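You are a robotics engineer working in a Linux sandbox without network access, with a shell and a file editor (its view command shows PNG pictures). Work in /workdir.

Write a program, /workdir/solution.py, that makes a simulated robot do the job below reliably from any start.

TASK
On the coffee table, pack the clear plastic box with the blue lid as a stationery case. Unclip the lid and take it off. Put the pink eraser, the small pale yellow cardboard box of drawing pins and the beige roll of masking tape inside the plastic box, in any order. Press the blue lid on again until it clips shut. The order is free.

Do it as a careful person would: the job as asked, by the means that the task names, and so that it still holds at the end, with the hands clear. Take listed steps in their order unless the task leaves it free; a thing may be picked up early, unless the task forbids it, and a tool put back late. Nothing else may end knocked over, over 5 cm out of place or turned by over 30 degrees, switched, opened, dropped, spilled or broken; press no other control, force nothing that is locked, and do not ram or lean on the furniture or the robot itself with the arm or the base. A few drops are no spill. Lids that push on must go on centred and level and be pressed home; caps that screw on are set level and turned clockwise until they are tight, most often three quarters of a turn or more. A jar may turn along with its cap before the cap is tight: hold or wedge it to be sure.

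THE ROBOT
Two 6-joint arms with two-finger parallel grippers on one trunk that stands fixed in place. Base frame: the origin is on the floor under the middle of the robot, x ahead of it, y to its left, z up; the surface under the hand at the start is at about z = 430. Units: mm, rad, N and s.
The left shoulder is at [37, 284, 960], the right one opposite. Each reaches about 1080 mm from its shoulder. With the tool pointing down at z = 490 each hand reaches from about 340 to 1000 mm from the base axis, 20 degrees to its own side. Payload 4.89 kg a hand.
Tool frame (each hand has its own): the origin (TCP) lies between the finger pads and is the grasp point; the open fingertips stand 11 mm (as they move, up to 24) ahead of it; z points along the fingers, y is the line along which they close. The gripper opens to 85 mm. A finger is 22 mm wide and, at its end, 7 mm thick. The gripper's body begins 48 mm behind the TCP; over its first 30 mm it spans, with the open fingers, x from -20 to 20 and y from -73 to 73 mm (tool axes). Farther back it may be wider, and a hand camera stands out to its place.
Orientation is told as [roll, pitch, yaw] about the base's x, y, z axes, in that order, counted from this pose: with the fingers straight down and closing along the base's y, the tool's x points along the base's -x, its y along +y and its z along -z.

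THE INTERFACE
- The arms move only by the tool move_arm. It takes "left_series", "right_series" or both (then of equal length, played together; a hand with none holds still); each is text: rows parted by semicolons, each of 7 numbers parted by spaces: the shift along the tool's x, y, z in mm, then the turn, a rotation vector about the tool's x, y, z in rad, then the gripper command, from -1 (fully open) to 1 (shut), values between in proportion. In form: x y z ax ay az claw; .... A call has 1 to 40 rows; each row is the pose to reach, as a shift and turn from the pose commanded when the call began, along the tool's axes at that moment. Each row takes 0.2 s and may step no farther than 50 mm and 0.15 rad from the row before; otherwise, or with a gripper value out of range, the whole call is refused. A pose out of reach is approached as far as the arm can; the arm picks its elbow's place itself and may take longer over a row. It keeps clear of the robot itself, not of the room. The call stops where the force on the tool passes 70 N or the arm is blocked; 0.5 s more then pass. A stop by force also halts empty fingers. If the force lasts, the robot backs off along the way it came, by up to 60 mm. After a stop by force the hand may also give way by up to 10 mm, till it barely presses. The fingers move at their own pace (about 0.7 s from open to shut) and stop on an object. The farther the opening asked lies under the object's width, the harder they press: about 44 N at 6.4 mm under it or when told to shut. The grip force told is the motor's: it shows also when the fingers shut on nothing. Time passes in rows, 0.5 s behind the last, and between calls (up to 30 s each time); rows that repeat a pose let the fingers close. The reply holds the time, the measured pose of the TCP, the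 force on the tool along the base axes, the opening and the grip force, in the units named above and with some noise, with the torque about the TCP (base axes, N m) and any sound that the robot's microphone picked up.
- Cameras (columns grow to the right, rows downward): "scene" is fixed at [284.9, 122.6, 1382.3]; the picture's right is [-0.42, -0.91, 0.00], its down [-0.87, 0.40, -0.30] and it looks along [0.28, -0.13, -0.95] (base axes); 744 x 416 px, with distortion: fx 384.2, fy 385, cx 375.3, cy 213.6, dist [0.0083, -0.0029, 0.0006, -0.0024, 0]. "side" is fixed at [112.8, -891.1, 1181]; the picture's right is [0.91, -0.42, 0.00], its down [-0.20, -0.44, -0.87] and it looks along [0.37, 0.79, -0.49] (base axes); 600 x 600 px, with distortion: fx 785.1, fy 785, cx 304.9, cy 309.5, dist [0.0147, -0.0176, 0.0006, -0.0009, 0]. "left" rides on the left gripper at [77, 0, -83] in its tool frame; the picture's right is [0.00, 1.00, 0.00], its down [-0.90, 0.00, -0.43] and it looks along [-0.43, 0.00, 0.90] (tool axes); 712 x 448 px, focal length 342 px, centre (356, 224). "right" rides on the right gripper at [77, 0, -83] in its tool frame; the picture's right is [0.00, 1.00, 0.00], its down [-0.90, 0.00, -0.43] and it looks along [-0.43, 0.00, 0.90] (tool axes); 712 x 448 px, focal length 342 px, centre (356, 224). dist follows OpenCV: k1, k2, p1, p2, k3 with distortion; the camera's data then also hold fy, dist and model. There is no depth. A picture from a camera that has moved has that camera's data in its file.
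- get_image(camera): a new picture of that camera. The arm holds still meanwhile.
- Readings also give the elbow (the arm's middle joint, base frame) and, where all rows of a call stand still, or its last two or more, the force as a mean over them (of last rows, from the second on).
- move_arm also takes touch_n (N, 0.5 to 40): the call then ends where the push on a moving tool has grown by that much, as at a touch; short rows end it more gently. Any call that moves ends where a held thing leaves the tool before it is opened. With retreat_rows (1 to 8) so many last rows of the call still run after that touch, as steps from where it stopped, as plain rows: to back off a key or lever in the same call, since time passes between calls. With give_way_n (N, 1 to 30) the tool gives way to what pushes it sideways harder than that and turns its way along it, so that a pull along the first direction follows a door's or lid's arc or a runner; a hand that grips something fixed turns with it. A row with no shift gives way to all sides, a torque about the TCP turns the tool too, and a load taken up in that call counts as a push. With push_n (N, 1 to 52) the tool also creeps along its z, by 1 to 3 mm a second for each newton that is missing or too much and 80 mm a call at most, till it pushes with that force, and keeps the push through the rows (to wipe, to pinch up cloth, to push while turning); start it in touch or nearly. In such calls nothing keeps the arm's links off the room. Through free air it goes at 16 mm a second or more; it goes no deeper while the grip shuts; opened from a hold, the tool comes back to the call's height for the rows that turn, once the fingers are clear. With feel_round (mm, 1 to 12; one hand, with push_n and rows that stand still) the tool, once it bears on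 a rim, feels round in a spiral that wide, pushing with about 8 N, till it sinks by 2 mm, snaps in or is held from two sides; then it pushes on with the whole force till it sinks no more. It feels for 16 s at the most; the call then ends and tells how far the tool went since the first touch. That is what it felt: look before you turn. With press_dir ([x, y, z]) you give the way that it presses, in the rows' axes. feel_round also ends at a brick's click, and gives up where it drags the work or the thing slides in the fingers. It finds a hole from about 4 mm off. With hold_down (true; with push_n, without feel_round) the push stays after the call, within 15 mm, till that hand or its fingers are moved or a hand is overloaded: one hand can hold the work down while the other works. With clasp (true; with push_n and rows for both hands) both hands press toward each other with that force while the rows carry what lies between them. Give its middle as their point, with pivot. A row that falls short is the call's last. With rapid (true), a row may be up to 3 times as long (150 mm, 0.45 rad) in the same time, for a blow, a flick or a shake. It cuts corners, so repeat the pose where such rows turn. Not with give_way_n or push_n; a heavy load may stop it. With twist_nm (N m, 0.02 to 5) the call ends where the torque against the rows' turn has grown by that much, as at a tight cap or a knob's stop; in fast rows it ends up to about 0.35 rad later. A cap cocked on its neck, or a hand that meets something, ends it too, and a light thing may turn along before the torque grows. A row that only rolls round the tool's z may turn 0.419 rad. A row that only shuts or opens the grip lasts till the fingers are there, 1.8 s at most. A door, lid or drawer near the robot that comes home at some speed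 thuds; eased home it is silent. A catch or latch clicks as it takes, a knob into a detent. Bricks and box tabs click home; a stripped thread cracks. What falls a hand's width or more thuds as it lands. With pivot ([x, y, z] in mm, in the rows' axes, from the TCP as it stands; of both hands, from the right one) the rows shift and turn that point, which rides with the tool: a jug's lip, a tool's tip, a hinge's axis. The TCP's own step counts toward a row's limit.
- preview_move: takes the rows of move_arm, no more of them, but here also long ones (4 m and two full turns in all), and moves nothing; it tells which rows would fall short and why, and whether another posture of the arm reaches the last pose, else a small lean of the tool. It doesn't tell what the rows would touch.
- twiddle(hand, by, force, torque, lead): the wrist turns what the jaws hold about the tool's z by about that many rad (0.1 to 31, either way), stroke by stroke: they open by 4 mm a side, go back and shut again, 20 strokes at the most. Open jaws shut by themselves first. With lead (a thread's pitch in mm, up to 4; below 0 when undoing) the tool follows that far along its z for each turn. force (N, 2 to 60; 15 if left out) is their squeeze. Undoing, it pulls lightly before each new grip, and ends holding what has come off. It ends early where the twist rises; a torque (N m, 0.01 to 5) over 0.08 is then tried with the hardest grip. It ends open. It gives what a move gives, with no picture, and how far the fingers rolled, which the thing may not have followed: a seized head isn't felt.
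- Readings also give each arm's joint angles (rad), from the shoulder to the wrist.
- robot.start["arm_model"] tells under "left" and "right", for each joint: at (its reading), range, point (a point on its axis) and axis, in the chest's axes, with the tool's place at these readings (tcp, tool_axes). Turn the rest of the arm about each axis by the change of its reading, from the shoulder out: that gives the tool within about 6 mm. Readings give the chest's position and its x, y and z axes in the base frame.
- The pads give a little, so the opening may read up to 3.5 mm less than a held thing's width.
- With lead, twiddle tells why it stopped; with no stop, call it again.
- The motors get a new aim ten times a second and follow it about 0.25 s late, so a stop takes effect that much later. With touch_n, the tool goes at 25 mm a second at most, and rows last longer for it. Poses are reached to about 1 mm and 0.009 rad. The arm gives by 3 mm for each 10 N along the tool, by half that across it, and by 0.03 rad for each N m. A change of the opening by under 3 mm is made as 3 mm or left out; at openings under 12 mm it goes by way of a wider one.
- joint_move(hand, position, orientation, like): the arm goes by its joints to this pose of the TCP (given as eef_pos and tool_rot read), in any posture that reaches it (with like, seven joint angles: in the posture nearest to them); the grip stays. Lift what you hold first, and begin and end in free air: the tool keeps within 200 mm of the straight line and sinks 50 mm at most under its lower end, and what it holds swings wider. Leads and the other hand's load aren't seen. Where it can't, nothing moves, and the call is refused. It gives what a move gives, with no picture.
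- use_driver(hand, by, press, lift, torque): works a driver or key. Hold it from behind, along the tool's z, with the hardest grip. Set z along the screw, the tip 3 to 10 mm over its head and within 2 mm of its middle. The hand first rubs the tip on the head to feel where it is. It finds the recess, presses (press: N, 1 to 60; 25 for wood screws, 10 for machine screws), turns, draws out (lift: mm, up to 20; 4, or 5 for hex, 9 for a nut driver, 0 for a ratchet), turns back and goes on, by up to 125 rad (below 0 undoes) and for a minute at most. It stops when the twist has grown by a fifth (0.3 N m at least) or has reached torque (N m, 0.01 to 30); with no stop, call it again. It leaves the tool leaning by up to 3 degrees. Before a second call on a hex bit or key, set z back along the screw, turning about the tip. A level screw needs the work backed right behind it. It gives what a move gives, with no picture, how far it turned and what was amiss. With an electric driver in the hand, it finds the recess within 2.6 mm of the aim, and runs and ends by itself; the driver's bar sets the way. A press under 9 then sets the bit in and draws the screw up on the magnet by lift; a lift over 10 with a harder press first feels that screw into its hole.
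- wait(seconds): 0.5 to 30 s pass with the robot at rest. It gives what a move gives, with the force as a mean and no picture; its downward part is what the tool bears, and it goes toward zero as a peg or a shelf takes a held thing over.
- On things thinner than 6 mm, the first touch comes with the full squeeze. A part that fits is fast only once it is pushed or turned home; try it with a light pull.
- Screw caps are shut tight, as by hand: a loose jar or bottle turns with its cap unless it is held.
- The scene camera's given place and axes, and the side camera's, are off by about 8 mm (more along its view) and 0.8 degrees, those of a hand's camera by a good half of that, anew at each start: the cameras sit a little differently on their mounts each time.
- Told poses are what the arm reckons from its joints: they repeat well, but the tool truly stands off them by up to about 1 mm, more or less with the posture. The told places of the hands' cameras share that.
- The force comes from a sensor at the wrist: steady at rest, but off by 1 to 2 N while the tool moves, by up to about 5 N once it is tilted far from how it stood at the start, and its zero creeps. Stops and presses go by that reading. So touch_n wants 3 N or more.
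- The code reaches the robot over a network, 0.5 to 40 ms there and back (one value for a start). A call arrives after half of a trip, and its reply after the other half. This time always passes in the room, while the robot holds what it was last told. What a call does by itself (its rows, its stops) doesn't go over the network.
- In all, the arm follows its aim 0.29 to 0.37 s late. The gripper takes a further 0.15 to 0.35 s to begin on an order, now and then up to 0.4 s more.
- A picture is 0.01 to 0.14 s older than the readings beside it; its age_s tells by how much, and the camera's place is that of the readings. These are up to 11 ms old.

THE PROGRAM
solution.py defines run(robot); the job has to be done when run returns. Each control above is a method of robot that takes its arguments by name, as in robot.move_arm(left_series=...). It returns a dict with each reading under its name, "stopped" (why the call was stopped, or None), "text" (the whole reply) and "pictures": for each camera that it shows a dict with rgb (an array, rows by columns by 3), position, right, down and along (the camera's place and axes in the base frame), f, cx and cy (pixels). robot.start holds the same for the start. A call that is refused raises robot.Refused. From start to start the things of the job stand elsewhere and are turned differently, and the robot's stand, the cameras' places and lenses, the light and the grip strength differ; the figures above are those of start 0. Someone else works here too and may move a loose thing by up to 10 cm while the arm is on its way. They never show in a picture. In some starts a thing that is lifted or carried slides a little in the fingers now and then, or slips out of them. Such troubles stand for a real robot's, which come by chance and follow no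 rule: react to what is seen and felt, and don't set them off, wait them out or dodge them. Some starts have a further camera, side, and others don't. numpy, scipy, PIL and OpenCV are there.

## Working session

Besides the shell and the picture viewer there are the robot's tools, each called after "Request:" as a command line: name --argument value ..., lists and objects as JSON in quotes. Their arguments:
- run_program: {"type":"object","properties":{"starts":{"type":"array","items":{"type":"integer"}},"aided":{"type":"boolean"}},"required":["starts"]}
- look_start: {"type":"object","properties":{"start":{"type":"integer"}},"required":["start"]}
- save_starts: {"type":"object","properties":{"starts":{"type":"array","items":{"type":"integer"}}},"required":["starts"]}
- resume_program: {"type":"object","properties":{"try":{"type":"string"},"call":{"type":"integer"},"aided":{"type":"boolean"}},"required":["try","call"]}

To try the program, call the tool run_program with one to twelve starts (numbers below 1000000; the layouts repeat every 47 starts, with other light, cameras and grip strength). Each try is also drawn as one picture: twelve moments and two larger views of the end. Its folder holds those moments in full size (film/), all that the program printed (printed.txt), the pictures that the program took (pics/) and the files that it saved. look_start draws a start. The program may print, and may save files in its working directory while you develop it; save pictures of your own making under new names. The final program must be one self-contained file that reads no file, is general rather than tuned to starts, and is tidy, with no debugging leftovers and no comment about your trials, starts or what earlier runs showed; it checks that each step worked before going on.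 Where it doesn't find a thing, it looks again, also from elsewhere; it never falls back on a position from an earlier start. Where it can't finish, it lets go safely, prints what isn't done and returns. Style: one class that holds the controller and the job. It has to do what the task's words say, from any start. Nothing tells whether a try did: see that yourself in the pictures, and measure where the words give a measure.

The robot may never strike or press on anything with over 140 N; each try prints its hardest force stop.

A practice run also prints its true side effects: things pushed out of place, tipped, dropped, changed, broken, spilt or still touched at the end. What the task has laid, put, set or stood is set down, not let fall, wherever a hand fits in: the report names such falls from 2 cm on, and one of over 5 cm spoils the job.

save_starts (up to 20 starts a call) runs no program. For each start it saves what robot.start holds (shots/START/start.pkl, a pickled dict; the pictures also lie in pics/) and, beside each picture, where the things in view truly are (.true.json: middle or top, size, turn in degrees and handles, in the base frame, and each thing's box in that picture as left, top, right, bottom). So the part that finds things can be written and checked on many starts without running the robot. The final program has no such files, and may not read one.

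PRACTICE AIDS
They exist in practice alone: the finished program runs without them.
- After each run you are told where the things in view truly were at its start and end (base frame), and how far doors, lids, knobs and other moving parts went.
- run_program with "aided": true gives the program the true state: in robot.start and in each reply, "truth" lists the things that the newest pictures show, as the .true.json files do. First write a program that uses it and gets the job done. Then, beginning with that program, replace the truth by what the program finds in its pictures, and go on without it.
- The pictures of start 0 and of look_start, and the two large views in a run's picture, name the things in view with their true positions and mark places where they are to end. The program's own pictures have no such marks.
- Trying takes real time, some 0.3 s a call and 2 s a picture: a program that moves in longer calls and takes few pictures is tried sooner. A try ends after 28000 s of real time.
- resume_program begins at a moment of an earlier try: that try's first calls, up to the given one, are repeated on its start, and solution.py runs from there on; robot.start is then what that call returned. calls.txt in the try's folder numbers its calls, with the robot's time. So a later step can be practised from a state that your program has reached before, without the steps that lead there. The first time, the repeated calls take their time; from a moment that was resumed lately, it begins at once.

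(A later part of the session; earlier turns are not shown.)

```bash
cd /workdir && cat build.sh && wc -l src/* && cat src/a_head* src/b_geom* src/c_move*
```

```text
#!/bin/bash
cd /workdir
cat src/[a-g]_*.py "$@" > solution.py
python -c "import ast;ast.parse(open('solution.py').read())"
   64 src/a_head.py
  179 src/b_geom.py
  130 src/c_move.py
  279 src/d_see.py
  167 src/e_look.py
  162 src/f_plan.py
  381 src/g_job.py
 1362 total
"""Packs the eraser, the drawing pins and the masking tape into the clip box and shuts it.

Lengths are in mm, forces in N. A pose is a 4 x 4 matrix in the base frame. Box and lid have
their x along the long side and their origin in the middle of their top.
"""
import collections
import contextlib
import itertools

import cv2
import numpy as np
from scipy.optimize import least_squares
from scipy.spatial.distance import cdist
from scipy.spatial.transform import Rotation

HANDS = ("left", "right")
CAMERAS = ("scene", *HANDS)
OTHER = {"left": "right", "right": "left"}
UP = np.array([0.0, 0.0, 1.0])
TABLE = 430.0
ERASER, PINS, TAPE, BOX, LID = "eraser", "box of pins", "masking tape", "box", "lid"
SMALL_THINGS = (TAPE, ERASER, PINS)      # in the order of packing
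SIZE = {ERASER: (40.0, 20.0, 11.0), PINS: (60.0, 40.0, 20.0), TAPE: (52.0, 52.0, 18.0),
        BOX: (162.0, 90.0, 61.0), LID: (170.0, 98.0, 27.0)}
BOX_TOP = TABLE + SIZE[BOX][2]
BOX_FLOOR = TABLE + 4.0
BOX_END = 70.0           # from the middle of the box's floor to its end wall
LID_OVER_BOX = 7.0       # top of the clipped lid over the box's rim
LID_RIM = 42.8           # from the lid's middle to the middle of its raised long rim
LID_RECESS = 4.0
RIM_WIDTH = 12.0
TAPE_WALL = 13.5
BOX_WAIST = 78.5         # width of the box where it is held
SLOT = {TAPE: (-14.0, 0.0), ERASER: (48.0, -0.35), PINS: (14.5, 0.0)}   # along the box; the hand's lean
TIP_HEIGHT = {TAPE: 4.0, ERASER: 3.0, PINS: 8.0}      # of the fingertips over the foot of a held thing
LOOK_PAST = 100.0         # the held lid is this far aside while the box is looked at
OPEN = 85.0
PINCH_OPENING = 40.0
SQUEEZE = 3.0
CARRY_HEIGHTS = (BOX_TOP + 14.0, TABLE + 40.0)      # of a held thing's foot: near the box and elsewhere
TRAVEL_HEIGHT = 580.0
TRAY_RADIUS = 166.0
FOREARM_END = 72.0       # how far the forearm stands out beyond the wrist's first axis
MOST_PRESS = 52.0
TRIES = 8

# A colour is log(G/R), doubled, and log(B/G), both less those of the wood, and a tolerance.
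WOOD = (-0.37, -0.66)
PINK, WHITE, YELLOW = (0.06, 0.76, 0.35), (0.7, 0.6, 0.28), (0.4, -0.4, 0.35)
WOODEN = (0.0, 0.0, 0.35)
BEIGE, BLUE, MILKY = (0.54, 0.32, 0.25), (1.38, 1.14, 1.0), (0.44, 0.54, 0.38)
Look = collections.namedtuple("Look", "size colour top_only", defaults=[False])
LOOKS = {ERASER: [Look(SIZE[ERASER], PINK), Look((40.0, 11.0, 20.0), PINK)],      # the usual way up first
         PINS: [Look(SIZE[PINS], WHITE, True), Look(SIZE[PINS], YELLOW), Look((60.0, 20.0, 40.0), YELLOW)],
         TAPE: [Look(SIZE[TAPE], BEIGE, True), Look((52.0, 18.0, 52.0), BEIGE)],
         BOX: [Look(SIZE[BOX], MILKY)], LID: [Look(SIZE[LID], BLUE)]}
SAMPLES = 96             # points round an outline
SLIDING = np.array([15.0, 15.0, 0.0, 0.0, 0.0, 0.3])      # how far a guess may be off, in mm and rad
MOUNT_SLACK = np.array([1.5, 1.5, 3.0, 0.003, 0.003, 0.003])
TUMBLING = np.array([20.0, 20.0, 25.0, 0.4, 0.4, 0.3])
LID_TILTS = [(0, 0, 0), *((x, 0, 0) for x in (-65, -35, 35, 65)), (0, -22, 0), (0, 22, 0)]
IN_PINCH = np.array([8.0, 1.0, 2.0, 0.02, 0.2, 0.02])
SURE, LIKELY = 0.58, 0.4      # the fit asked for anywhere, and where a thing is expected
MAP_MIDDLE, MAP_REACH, MAP_CELL = np.array([750.0, 0.0, TABLE]), 800.0, 4.0


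class StepFailed(Exception):
    """A step did not work out; it may be tried again."""


class StationeryPacker:
    """Controller and job."""

    def __init__(self, robot):
        self.robot = robot
        self.reading = robot.start
        self.aim = {hand: self.tool(hand) for hand in HANDS}
        self.opening = {hand: OPEN for hand in HANDS}
        self.load = {hand: None for hand in HANDS}
        self.mount = {hand: np.zeros(6) for hand in HANDS}
        self.place = {}
        self.look = {name: looks[0] for name, looks in LOOKS.items()}
        self.packed = set()
        self.tray = None
        self.table = None
        self.calibrated = False
        self.clipped = True
        self.width = {hand: 0.0 for hand in HANDS}
        self.lost = set(SIZE)
        self.blocked = []
        self.grasp = {}
        self.shifted = np.eye(4)
        self.rest = {hand: self.downward((420.0, side * 420.0, 750.0), np.pi) for hand, side in zip(HANDS, (1, -1))}
        self.resting_arm = {hand: self.beads(self.links(hand, self.rest[hand])) for hand in HANDS}

    # ------------------------------------------------------------------ poses

    @staticmethod
    def pose(position=(0, 0, 0), turn=(0, 0, 0)):
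        pose = np.eye(4)
        pose[:3, :3] = cv2.Rodrigues(np.array(turn, float))[0]
        pose[:3, 3] = position
        return pose

    @classmethod
    def flat(cls, x, y, z, yaw):
        return cls.pose((x, y, z), (0, 0, yaw))

    @classmethod
    def downward(cls, position, yaw=0.0):
        """Fingers straight down, the camera on the side that the yaw points to."""
        return cls.pose(position, (0, 0, yaw)) @ np.diag([1.0, -1.0, -1.0, 1.0])

    @classmethod
    def raised(cls, pose, height):
        return cls.pose(UP * height) @ pose

    @classmethod
    def backed(cls, pose, distance):
        return pose @ cls.pose(-UP * distance)

    @staticmethod
    def apply(pose, points):
        return np.asarray(points, float) @ pose[:3, :3].T + pose[:3, 3]

    @staticmethod
    def yaw(pose):
        return np.arctan2(pose[1, 0], pose[0, 0])

    @staticmethod
    def apart(a, b):
        """Distance and angle between two poses."""
        cosine = (np.trace(a[:3, :3].T @ b[:3, :3]) - 1) / 2
        return np.linalg.norm(a[:3, 3] - b[:3, 3]), np.arccos(np.clip(cosine, -1, 1))

    @staticmethod
    def fingertip(opening):
        """How far the fingertips stand ahead of the TCP."""
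        return np.interp(opening, [0, 20, 40, 55, 70, 85], [23.8, 24.1, 22.4, 19.9, 16.2, 11.0])

    # ------------------------------------------------------------------ arm model

    def wrist(self, hand, position, direction):
        """Wrist centre, the arm plane's forward and normal directions, and joint 5's axis."""
        side = 1.0 if hand == "right" else -1.0
        centre = position - 242.0 * direction
        offset = centre[:2] - (60.0, -420.0 * side)
        pan = np.arctan2(offset[1], offset[0]) - side * np.arcsin(min(1.0, 134.0 / np.hypot(*offset)))
        forward = np.array([np.cos(pan), np.sin(pan), 0.0])
        normal = np.array([-forward[1], forward[0], 0.0])
        axis = np.cross(direction, normal)
        return centre, forward, normal, axis / np.linalg.norm(axis)

    def roll(self, hand, pose):
        """The angle of the last joint."""
        axis = self.wrist(hand, pose[:3, 3], pose[:3, 2])[3]
        return np.arctan2(axis @ pose[:3, 1], -axis @ pose[:3, 0])

    def links(self, hand, pose):
        """The arm as capsules (start, end, radius), or None where the pose is out of reach."""
        side = 1.0 if hand == "right" else -1.0
        upper, fore = 425.0, 392.0
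        shoulder = np.array([60.0, -420.0 * side, 960.0])
        centre, forward, normal, axis = self.wrist(hand, pose[:3, 3], pose[:3, 2])
        inner = centre - 100.0 * axis
        out, up = (inner - shoulder) @ forward, inner[2] - shoulder[2]
        span = np.hypot(out, up)
        if not 230.0 < span < upper + fore - 8.0 or abs(self.roll(hand, pose)) > 2.99:
            return None
        bend = np.arccos((span ** 2 - upper ** 2 - fore ** 2) / (2 * upper * fore))
        lift = np.arctan2(out, up) - np.arctan2(fore * np.sin(bend), upper + fore * np.cos(bend))
        if lift > 1.92 or lift + bend + np.arctan2(axis[2], axis @ forward) > 4.7:
            return None
        elbow = shoulder + upper * (np.sin(lift) * forward + np.cos(lift) * UP) + 7.0 * side * normal
        outer = inner - 127.0 * side * normal
        camera = self.apply(pose, (77.0, 0.0, -90.0))
        palm = self.apply(pose, (0.0, 0.0, -85.0))
        return [(elbow, outer, 45.0), (outer - 25.0 * side * normal, inner, 45.0),
                (inner - 20.0 * axis, centre, 43.0), (centre - 20.0 * pose[:3, 2], palm, 43.0),
                (camera, palm, 25.0), (palm, pose[:3, 3], 35.0)]

    @staticmethod
    def beads(links):
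        """Points along the links, and their radii."""
        share = np.linspace(0, 1, 6)[:, None]
        return np.vstack([a + share * (b - a) for a, b, _ in links]), np.repeat([link[2] for link in links], 6)

    def arm_room(self, hand, pose):
        """Room from the arm to the table, the flowers and the resting other arm; -inf out of reach."""
        links = self.links(hand, pose)
        if links is None:
            return -np.inf
        points, radii = self.beads(links)
        other_points, other_radii = self.resting_arm[OTHER[hand]]
        room = (cdist(points, other_points) - other_radii).min(axis=1) - 25.0
        if self.tray is not None:
            spread = np.interp(points[:, 2] - TABLE, [90, 130, 190, 370], [150, 95, 95, 158])
            beside = np.linalg.norm(points[:, :2] - self.tray, axis=1) - spread
            room = np.minimum(room, np.maximum(beside, points[:, 2] - TABLE - 495))
        return float(min(np.min(room - radii), links[0][1][2] - FOREARM_END - TABLE))

    def room_along(self, hand, poses):
        return min(self.arm_room(hand, pose) for pose in poses)

    def finger(self, opening):
        """Points round the finger on the side of the tool's y, with its links."""
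        half = opening / 2
        sections = [(0, 11, half, half + 8), (18, 11, half, half + 10), (30, 14, half, half + 16),
                    (40, 19, half, half + 27), (48, 19, half, half + 32), (62, 20, min(half, 30), max(half + 32, 62))]
        return np.array([(i * x, y, self.fingertip(opening) - back)
                         for back, x, *ys in sections for i in (-1, 0, 1) for y in ys])

    def gripper_room(self, pose, opening, ignore=()):
        """Room between the gripper and the things on the table."""
        finger = self.finger(opening)
        palm = [(x, 0.0, self.fingertip(opening) - 62) for x in (-20, 20)]
        return self.room_for(self.apply(pose, np.vstack([finger, finger * (1, -1, 1), palm])), ignore)

    @staticmethod
    def beside(name, size, points):
        """How far points, given in the thing's frame, lie outside its footprint."""
        length, width, _ = size
        radius = 26.0 if name in (BOX, LID) or length == width else 0.0
        over = np.abs(points[..., :2]) - (length / 2 - radius, width / 2 - radius)
        return np.linalg.norm(np.maximum(over, 0), axis=-1) + np.minimum(over.max(axis=-1), 0) - radius

    def distance(self, name, place, points):
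        """Least distance from the points to a thing at that place, or to the space under it."""
        size, local = self.look[name].size, self.apply(np.linalg.inv(place), points)
        above = local[:, 2] if place[2, 2] > 0 else -local[:, 2] - size[2]
        return np.maximum(self.beside(name, size, local), above).min()

    def room_for(self, points, ignore=()):
        """Least distance from the points to the things on the table."""
        absent = (*ignore, *self.packed, *self.lost, *self.load.values())
        rooms = [self.distance(name, place, points) for name, place in self.place.items() if name not in absent]
        if self.tray is not None:
            beside = np.linalg.norm(points[:, :2] - self.tray, axis=1) - TRAY_RADIUS
            rooms.append(np.maximum(beside, points[:, 2] - TABLE - 23.0).min())
        return min(rooms, default=np.inf)

    def is_round(self, name):
        return name == TAPE and self.look[TAPE].size == SIZE[TAPE]

    # ------------------------------------------------------------------ motion

    def tool(self, hand):
        """The measured pose of the TCP."""
        turn = Rotation.from_euler("xyz", self.reading[hand + "_tool_rot"]).as_rotvec()
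        return self.pose(self.reading[hand + "_eef_pos"], turn) @ np.diag([-1.0, 1.0, -1.0, 1.0])

    def force(self, hand):
        return np.array(self.reading[hand + "_wrist_force"], float)

    def gap(self, hand):
        return self.reading[hand + "_finger_gap"]

    def note(self, reply):
        """Keeps the readings; the lid's clips are heard when they let go and when they take."""
        self.reading = reply
        for line in reply["text"].splitlines():
            if line.startswith("heard") and ("pop" in line or "snap" in line):
                self.clipped = line.rfind("snap") > line.rfind("pop")

    def play(self, hand, poses, opening=None, loaded=False, **options):
        """Sends the poses as rows; False where the arm was stopped on the way.

        With loaded, the tool is expected to stand off its aim because it pushes or pulls.
        """
        if opening is not None:
            self.opening[hand] = float(np.clip(opening, 0, OPEN))
        claw = 1 - 2 * self.opening[hand] / OPEN
        poses = list(poses)
        while poses:
            origin = self.aim[hand]
            batch = list(itertools.takewhile(lambda pose: self.apart(origin, pose)[1] < 2.0, poses[:40]))
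            poses = poses[len(batch):]
            rows = []
            for pose in batch:
                step = np.linalg.inv(origin) @ pose
                row = (*step[:3, 3], *Rotation.from_matrix(step[:3, :3]).as_rotvec(), claw)
                rows.append(" ".join(f"{value:.4f}" for value in row))
            self.note(self.robot.move_arm(**{hand + "_series": "; ".join(rows)}, **options))
            distance, angle = self.apart(self.tool(hand), batch[-1])
            astray = not loaded and (distance > 2.0 or angle > 0.02)
            self.aim[hand] = self.tool(hand) if self.reading["stopped"] or astray else batch[-1]
            if self.reading["stopped"] or (astray and (distance > 30 or angle > 0.12)):
                return False
        return True

    def straight(self, start, goal, step):
        """Poses on the straight way from start to goal."""
        distance, angle = self.apart(start, goal)
        count = max(1, int(np.ceil(max(distance / step, angle / min(0.13, step / 150)))))
        turn = Rotation.from_matrix(goal[:3, :3] @ start[:3, :3].T).as_rotvec()
        poses = []
        for share in np.linspace(0, 1, count + 1)[1:]:
            pose = self.pose(turn=turn * share) @ start
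            pose[:3, 3] = start[:3, 3] + share * (goal[:3, 3] - start[:3, 3])
            poses.append(pose)
        return poses

    def line(self, hand, *goals, step=30.0, **options):
        poses = [self.aim[hand]]
        for goal in goals:
            poses += self.straight(poses[-1], goal, step)
        return self.play(hand, poses[1:], **options)

    def guarded(self, hand, goal, touch=4.0, step=5.0):
        """Moves slowly till the goal or a touch; returns the distance that is left."""
        self.line(hand, goal, step=step, touch_n=touch)
        return self.apart(self.tool(hand), goal)[0] if self.reading["stopped"] else 0.0

    def sweep(self, hand, start, goal, step):
        """Poses from start to goal that turn the last joint the way round that it can go."""
        rolls = self.roll(hand, start), self.roll(hand, goal)
        tilt = np.arccos(np.clip(start[:3, 2] @ goal[:3, 2], -1, 1))
        count = max(1, int(max(self.apart(start, goal)[0] / step, abs(rolls[1] - rolls[0]) / 0.13, tilt / 0.1)))
        while True:
            poses = [start]
            for share in np.linspace(0, 1, count + 1)[1:]:
                position = start[:3, 3] + share * (goal[:3, 3] - start[:3, 3])
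                z = start[:3, 2] + share * (goal[:3, 2] - start[:3, 2])
                z /= np.linalg.norm(z)
                x = -self.wrist(hand, position, z)[3]
                pose = self.pose(position)
                pose[:3, :3] = np.column_stack([x, np.cross(z, x), z])
                poses.append(pose @ self.pose(turn=UP * (rolls[0] + share * (rolls[1] - rolls[0]))))
            steps = np.array([self.apart(a, b) for a, b in zip(poses, poses[1:])])
            excess = max(steps[:, 0].max() / step, steps[:, 1].max() / 0.14)
            if excess <= 1:
                return poses[1:]
            count = max(count + 1, int(count * excess))

    def route(self, hand, first, last, step):
        """The most direct way that keeps the arm clear of the flowers and the other arm."""
        wanted = min(20.0, self.arm_room(hand, first) - 3, self.arm_room(hand, last) - 3)
        best, best_room = None, -np.inf
        for pull in (0, 30, 60, 130, 220):
            stops = [first, last]
            if pull:
                away = np.append(np.array([300.0, 0.0]) - (first[:2, 3] + last[:2, 3]) / 2, 0)
                detour = self.pose(pull * away / np.linalg.norm(away))
                stops[1:1] = [pose for pose in (detour @ first, detour @ last) if self.links(hand, pose)]
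            way = [pose for a, b in zip(stops, stops[1:]) for pose in self.sweep(hand, a, b, step)]
            room = self.room_along(hand, way)
            if best is None or room > best_room:
                best, best_room = way, room
            if room >= wanted:
                break
        return best

    def travel(self, hand, goal, opening=None):
        """Takes an empty hand to the goal, over the things on the table."""
        start, step = self.aim[hand], 48.0
        distance, angle = self.apart(start, goal)
        height = 0.0 if distance < 40 and angle < 0.5 else TRAVEL_HEIGHT
        first, last = (self.raised(pose, max(0.0, height - pose[2, 3])) for pose in (start, goal))
        way = self.straight(start, first, step) + self.route(hand, first, last, step) + self.straight(last, goal, step)
        if not self.play(hand, way, opening):
            raise StepFailed(f"the {hand} arm was stopped on its way")

    def park(self, hand):
        """Takes the hand out of the other's way."""
        if self.apart(self.aim[hand], self.rest[hand])[0] > 20:
            self.travel(hand, self.rest[hand])

    def take_turn(self, hand):
        if self.load[OTHER[hand]] is None:
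            self.park(OTHER[hand])

    def set_jaws(self, hand, opening):
        self.play(hand, [self.aim[hand]] * 3, opening)
```

```bash
cd /workdir && cat src/d_see*
```

```text
    # ------------------------------------------------------------------ pictures

    def view_of(self, camera, picture):
        """A picture as tints relative to the table's wood, with its camera; the fingers are blanked."""
        lens = np.array([[picture["f"], 0, picture["cx"] - 0.5],
                         [0, picture.get("fy", picture["f"]), picture["cy"] - 0.5], [0, 0, 1]])
        rgb = cv2.undistort(picture["rgb"], lens, np.array(picture.get("dist", np.zeros(5)), float))
        chroma = np.diff(np.log(cv2.GaussianBlur(np.float32(rgb), (0, 0), 0.7) + 8), axis=2)
        wood = chroma[(chroma[..., 0] < -0.2) & (chroma[..., 1] < -0.45) & (rgb[..., 0] > 70)]
        tint = np.float32((chroma - (np.median(wood, axis=0) if len(wood) > 5000 else WOOD)) * (2, 1))
        told = self.pose(picture["position"])
        axes = np.column_stack([picture[axis] for axis in ("right", "down", "along")])
        told[:3, :3] = Rotation.from_matrix(axes).as_matrix()
        view = {"camera": camera, "told": told, "lens": lens, "tint": tint}
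        if camera in HANDS:
            for side in (-1, 1):
                finger = self.finger(self.gap(camera)) * (1, side, 1)
                self.blank(view, self.apply(self.tool(camera), finger), 7 if self.mount[camera].any() else 20)
        return view

    def shoot(self, camera):
        """A new picture, taken once the arms have come to rest."""
        self.note(self.robot.wait(seconds=0.5))
        return self.view_of(camera, self.robot.get_image(camera=camera)["pictures"][camera])

    def camera_pose(self, view):
        mount = self.mount.get(view["camera"], np.zeros(6))
        return view["told"] @ self.pose(mount[:3], mount[3:])

    def project(self, view, points):
        local = self.apply(np.linalg.inv(self.camera_pose(view)), points) @ view["lens"].T
        return local[..., :2] / np.maximum(local[..., 2:], 5.0)

    def blank(self, view, corners, margin):
        """Marks what lies behind a convex body as not seen."""
        hull = np.int32(cv2.convexHull(np.float32(self.project(view, corners))))
        mask = cv2.fillConvexPoly(np.zeros(view["tint"].shape[:2], np.uint8), hull, 1)
        view["tint"][cv2.polylines(mask, [hull], True, 1, 2 * margin) > 0] = np.nan

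    @staticmethod
    def sample(view, pixels):
        return cv2.remap(view["tint"], np.float32(pixels), None, cv2.INTER_LINEAR, borderValue=(np.nan,) * 2)

    @staticmethod
    def unlikeness(tint, colour):
        """How far the tints lie from the colour, in its tolerances."""
        return np.linalg.norm(tint - colour[:2], axis=-1) / colour[2]

    def likeness(self, tint, colour):
        return np.exp(-self.unlikeness(tint, colour) ** 2)

    @staticmethod
    def grid(centre, reach, cell):
        """A level square of points round the centre."""
        steps = np.arange(-(reach // cell), reach // cell + 1) * cell
        return np.stack(np.broadcast_arrays(steps[None, :], steps[:, None], 0.0), axis=-1) + centre

    # ------------------------------------------------------------------ finding things

    @staticmethod
    def ring(length, width, radius, z):
        """Points round a level rectangle with rounded corners."""
        angles = np.radians(np.add.outer([0, 90, 180, 270], np.linspace(0, 90, 9))).ravel()
        corners = np.repeat([(1, 1), (-1, 1), (-1, -1), (1, -1)], 9, axis=0) * (length / 2 - radius, width / 2 - radius)
        return np.column_stack([corners + radius * np.column_stack([np.cos(angles), np.sin(angles)]), np.full(36, z)])

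    def shape(self, name, look):
        """The convex parts whose outlines make up the thing's edge in a picture."""
        length, width, height = look.size
        if name == LID:
            body = [self.ring(length - 2 * inset, width - 2 * inset, 30 - inset, -depth)
                    for inset, depth in ((4.5, 0), (1.3, 1.3), (0, 4.5), (0, 16.5))]
            return [np.vstack(body), self.ring(length, 52, 0.1, -height)]
        if name == BOX:
            return [np.vstack([self.ring(160.2, 89.6, 25.5, z) for z in (0, -4)]), self.ring(143.4, 72.2, 22.6, -57.6)]
        if name == TAPE and length != width:
            return [np.vstack([self.ring(length, length, length / 2, y)[:, [0, 2, 1]] - (0, 0, length / 2)
                               for y in (-width / 2, width / 2)])]
        radius = length / 2 if name == TAPE else 0.5
        return [np.vstack([self.ring(length, width, radius, z) for z in ((0,) if look.top_only else (0, -height))])]

    def edges(self, view, name, look, place, reach):
        """Pairs points of the thing's outline with the edges of its colour nearby in the picture.

        Returns the points in the thing's frame, the edges' pixels and normals, and the share in view.
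        """
        parts = self.shape(name, look)
        corners, part = np.vstack(parts), np.repeat(range(len(parts)), [len(points) for points in parts])
        pixels = self.project(view, self.apply(place, corners))
        a = cv2.convexHull(np.float32(pixels), returnPoints=False).ravel()
        b = np.roll(a, -1)
        way = np.append(0, np.cumsum(np.linalg.norm(corners[b] - corners[a], axis=1) * (part[a] == part[b])))
        index, share = np.divmod(np.interp((np.arange(SAMPLES) + 0.5) / SAMPLES * way[-1], way, range(len(way))), 1)
        a, b = a[index.astype(int)], b[index.astype(int)]
        points = corners[a] + share[:, None] * (corners[b] - corners[a])
        normals = (pixels[b] - pixels[a])[:, ::-1] * (1, -1)
        normals /= np.linalg.norm(normals, axis=1, keepdims=True) + 1e-9
        pixels = self.project(view, self.apply(place, points))
        steps = np.arange(-round(reach) - 2, round(reach) + 3)
        unlike = self.unlikeness(self.sample(view, pixels[:, None] + steps[:, None] * normals[:, None]), look.colour)
        inner, outer = unlike[:, :-4], unlike[:, 4:]
        weight = np.exp(-inner ** 2) if look.top_only else (inner < 1.4) * (1 - np.exp(-outer ** 2))
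        rise = np.nan_to_num(unlike[:, 2:] - unlike[:, :-2])
        strength = np.nan_to_num(rise[:, 1:-1] * weight)
        peak = strength.argmax(axis=1) + 1
        before, top, after = (rise[np.arange(SAMPLES), peak + shift] for shift in (-1, 0, 1))
        offset = steps[peak + 1] + np.clip((after - before) / np.maximum(4 * top - 2 * (before + after), 1e-6), -1, 1)
        seen = np.isfinite(unlike[:, len(steps) // 2 - 2:len(steps) // 2 + 3]).all(axis=1)
        found = seen & (strength.max(axis=1) > 0.17)
        return points[found], (pixels + offset[:, None] * normals)[found], normals[found], seen.mean()

    def misfit(self, views, place, edges):
        """How many pixels the outline's points lie off their edges."""
        return np.concatenate([np.sum((self.project(view, self.apply(place, points)) - pixels) * normals, axis=1)
                               for view, (points, pixels, normals, _) in zip(views, edges)])

    @staticmethod
    def solve(misfits, x, tolerance):
        """Least squares in which far-off edges count little; x counts in units of its slack."""
        def residuals(x):
            off = misfits(x) / tolerance
            return np.append(tolerance * np.sign(off) * np.sqrt(np.log1p(off ** 2)), x)
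        return least_squares(residuals, x, max_nfev=8).x

    def fit(self, views, name, look, guess, slack, hidden, frame=None):
        """Fits the thing's outline to the pictures; returns how well it fits, from 0 to 1, and the place.

        The slack tells how far the guess may be off along and about the axes of the frame, and
        hidden what share of the outline may be out of sight.
        """
        frame = self.pose(guess[:3, 3]) if frame is None else frame
        scale = views[0]["lens"][0, 0] / np.linalg.norm(guess[:3, 3] - views[0]["told"][:3, 3])
        local = np.linalg.inv(frame) @ guess

        def moved(x):
            return frame @ self.pose(x[:3] * slack[:3], x[3:] * slack[3:]) @ local

        x = np.zeros(6)
        for reach in np.array([0.6, 0.4, 0.2, 0.1, 0.0]) * slack[0] * scale + 3:
            edges = [self.edges(view, name, look, moved(x), reach) for view in views]
            if max(len(found[0]) for found in edges) < SAMPLES / 6:
                return 0.0, guess
            x = self.solve(lambda x: self.misfit(views, moved(x), edges), x, reach / 3)
        misfit = self.misfit(views, moved(x), edges)
        misfit -= np.clip(np.median(misfit), -1.0, 1.0)
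        in_sight = sum(max(found[3], 1 - hidden) for found in edges)
        return np.sum(np.exp(-(misfit / (1.2 + 0.3 * scale)) ** 2)) / SAMPLES / in_sight, moved(x)

    def zones(self, name, look, yaw):
        """A level grid round a thing at the origin, and which of its points lie on the thing and round it."""
        length, width, _ = look.size
        points = self.grid((0, 0, 0), 0.7 * length + 12, self.cell(look))
        beside = self.beside(name, look.size, self.apply(self.flat(0, 0, 0, -yaw), points))
        inside = (beside < 0) & (beside > (-TAPE_WALL if length == width else -np.inf))
        return points, inside, ~inside & (beside < 12)

    @staticmethod
    def cell(look):
        return 2.0 + look.size[0] / 50

    def guesses(self, view, name, look, centre, reach):
        """Level places round the centre where a patch of the thing's colour and shape shows."""
        length, width, _ = look.size
        points = self.grid(centre, reach + length / 2, self.cell(look))
        colour = np.float32(np.nan_to_num(self.likeness(self.sample(view, self.project(view, points)), look.colour)))
        yaws = [0.0] if length == width else np.radians(np.arange(0, 180, 12))
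        scores = []
        for yaw in yaws:
            _, inside, around = self.zones(name, look, yaw)
            scores.append(cv2.filter2D(colour, -1, np.float32(inside / inside.sum() - around / around.sum())))
        best, found = np.max(scores, axis=0), []
        for _ in range(4):
            peak = np.unravel_index(best.argmax(), best.shape)
            if best[peak] > 0.1:
                found.append(self.flat(*points[peak], yaws[np.argmax([score[peak] for score in scores])]))
            best[np.linalg.norm(points - points[peak], axis=-1) < 0.8 * length] = 0
        return found

    def support_under(self, place):
        """The height of what a small thing rests on at that place."""
        for name, height in ((BOX, BOX_FLOOR), (LID, TABLE + SIZE[LID][2] - LID_RECESS)):
            if name in self.place and name not in self.lost and not self.clipped and name not in self.load.values():
                if self.beside(name, SIZE[name], self.apply(np.linalg.inv(self.place[name]), place[:3, 3])) < -8:
                    return height
        return TABLE

    def at_height(self, view, place, height):
        """The level place at that height that lies on the same line of sight."""
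        eye = self.camera_pose(view)[:3, 3]
        return self.flat(*eye + (place[:3, 3] - eye) * (height - eye[2]) / (place[2, 3] - eye[2]), self.yaw(place))

    def plausible(self, view, name, look, place, on_wood):
        """Whether the thing's colour fills its outline, and it lies off the tray with wood round it."""
        points, inside, around = self.zones(name, look, 0.0)
        tint = self.sample(view, self.project(view, self.apply(place, points)))
        inner, outer = (tint[zone & np.isfinite(tint[..., 0])] for zone in (inside, around))
        if not len(inner) or not len(outer) or self.likeness(inner, look.colour).mean() < 0.35:
            return False
        if self.tray is not None and np.linalg.norm(place[:2, 3] - self.tray) < TRAY_RADIUS - 15:
            return False
        return not on_wood or self.support_under(place) > TABLE or self.likeness(outer, WOODEN).mean() > 0.2

    def sightings(self, view, name, look, near):
        """Yields how well and where the picture shows the thing, for each spot that is good enough."""
        eye = self.camera_pose(view)
        middle = eye[:3, 3] + eye[:3, 2] * (TABLE - eye[2, 3]) / min(eye[2, 2], -0.3)
        centre, reach = (middle, min(700.0, 1.2 * (eye[2, 3] - TABLE))) if near is None else (near, 125.0)
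        known = [self.place[name]] if near is not None and look is self.look[name] and name not in self.lost else []
        top = TABLE + look.size[2]
        if name == LID:
            top = known[0][2, 3] if known else BOX_TOP + LID_OVER_BOX
        tilted = known and known[0][2, 2] < 0.99
        for guess in known + ([] if tilted else self.guesses(view, name, look, np.append(centre[:2], top), reach)):
            expected = any(guess is place for place in known)
            start = guess
            if name in SMALL_THINGS:
                start = self.at_height(view, guess, self.support_under(guess) + look.size[2])
            score, place = self.fit([view], name, look, start, SLIDING, 0.55 if expected else 0.15)
            least = LIKELY if expected and self.apart(guess, place)[0] < 10 else SURE
            if score > least and self.plausible(view, name, look, place, not expected):
                yield score, place

    def calibrate(self, views):
        """Fits the hand cameras' seats and the lid's place to pictures of the lid from all round."""
        guess, look = self.place[LID], LOOKS[LID][0]

        def adopt(x):
            self.mount = dict(zip(HANDS, x[3:].reshape(2, 6) * MOUNT_SLACK))
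            return guess @ self.flat(*x[:2] * SLIDING[:2], 0, x[2] * SLIDING[5])

        x = np.zeros(15)
        for reach in (30, 16, 8, 4, 3):
            edges = [self.edges(view, LID, look, adopt(x), reach) for view in views]
            x = self.solve(lambda x: self.misfit(views, adopt(x), edges), x, reach / 3)
        self.put(LID, adopt(x))
        if sum(np.sum(np.abs(self.misfit([view], self.place[LID], [found])) < 2) < 0.6 * SAMPLES * found[3]
               for view, found in zip(views, edges)) > 0.3 * len(views):
            self.mount = {hand: np.zeros(6) for hand in HANDS}
            raise StepFailed("the pictures of the lid do not agree")

    def wood_votes(self, views, height):
        """A level grid at that height, how many pictures show wood at each point and how many show it at all."""
        points = self.grid(MAP_MIDDLE + UP * height, MAP_REACH, MAP_CELL)
        wood = np.array([self.likeness(self.sample(view, self.project(view, points)), WOODEN) for view in views])
        return points, np.sum(wood > 0.3, axis=0), np.isfinite(wood).sum(axis=0)

    def find_tray(self, views):
        """The tray with the flowers is a round hole in the wood."""
        points, wood, seen = self.wood_votes(views, 20.0)
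        beyond = np.linalg.norm(self.grid((0, 0, 0), TRAY_RADIUS + 20, MAP_CELL), axis=-1) - TRAY_RADIUS

        def mean(values, low, high):
            zone = (low < beyond) & (beyond < high)
            return cv2.filter2D(np.float32(values), -1, np.float32(zone / zone.sum()), borderType=cv2.BORDER_CONSTANT)

        sign = np.where(wood, 0.5, -0.5) * (seen > 0)
        score = mean(sign, 0, 20) - mean(sign, -20, 0) - mean(wood > 0, -np.inf, -20)
        if score.max() > 0.28:
            self.tray = points[np.unravel_index(score.argmax(), score.shape)][:2]

    def find_table(self, views):
        """Maps how far each point of the wood round the box lies from its edge."""
        _, wood, seen = self.wood_votes(views, 0.0)
        wood = cv2.morphologyEx(np.uint8(wood > 0.6 * seen), cv2.MORPH_OPEN, np.ones((3, 3)))
        table = np.zeros_like(wood)
        contours = cv2.findContours(wood, cv2.RETR_EXTERNAL, cv2.CHAIN_APPROX_SIMPLE)[0]
        cv2.drawContours(table, [max(contours, key=cv2.contourArea)], 0, 1, cv2.FILLED)
        cv2.fillConvexPoly(table, cv2.convexHull(self.cells(self.apply(self.place[BOX], self.outline(BOX, 45.0)))), 1)
        self.table = MAP_CELL * cv2.distanceTransform(table, cv2.DIST_L2, 5)

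    @staticmethod
    def cells(points):
        return np.int32(np.clip(points[:, :2] - MAP_MIDDLE[:2] + MAP_REACH, 0, 2 * MAP_REACH) / MAP_CELL + 0.5)

    def edge_room(self, points):
        """Least distance from the points to the table's edge."""
        columns, rows = self.cells(points).T
        return self.table[rows, columns].min()
```

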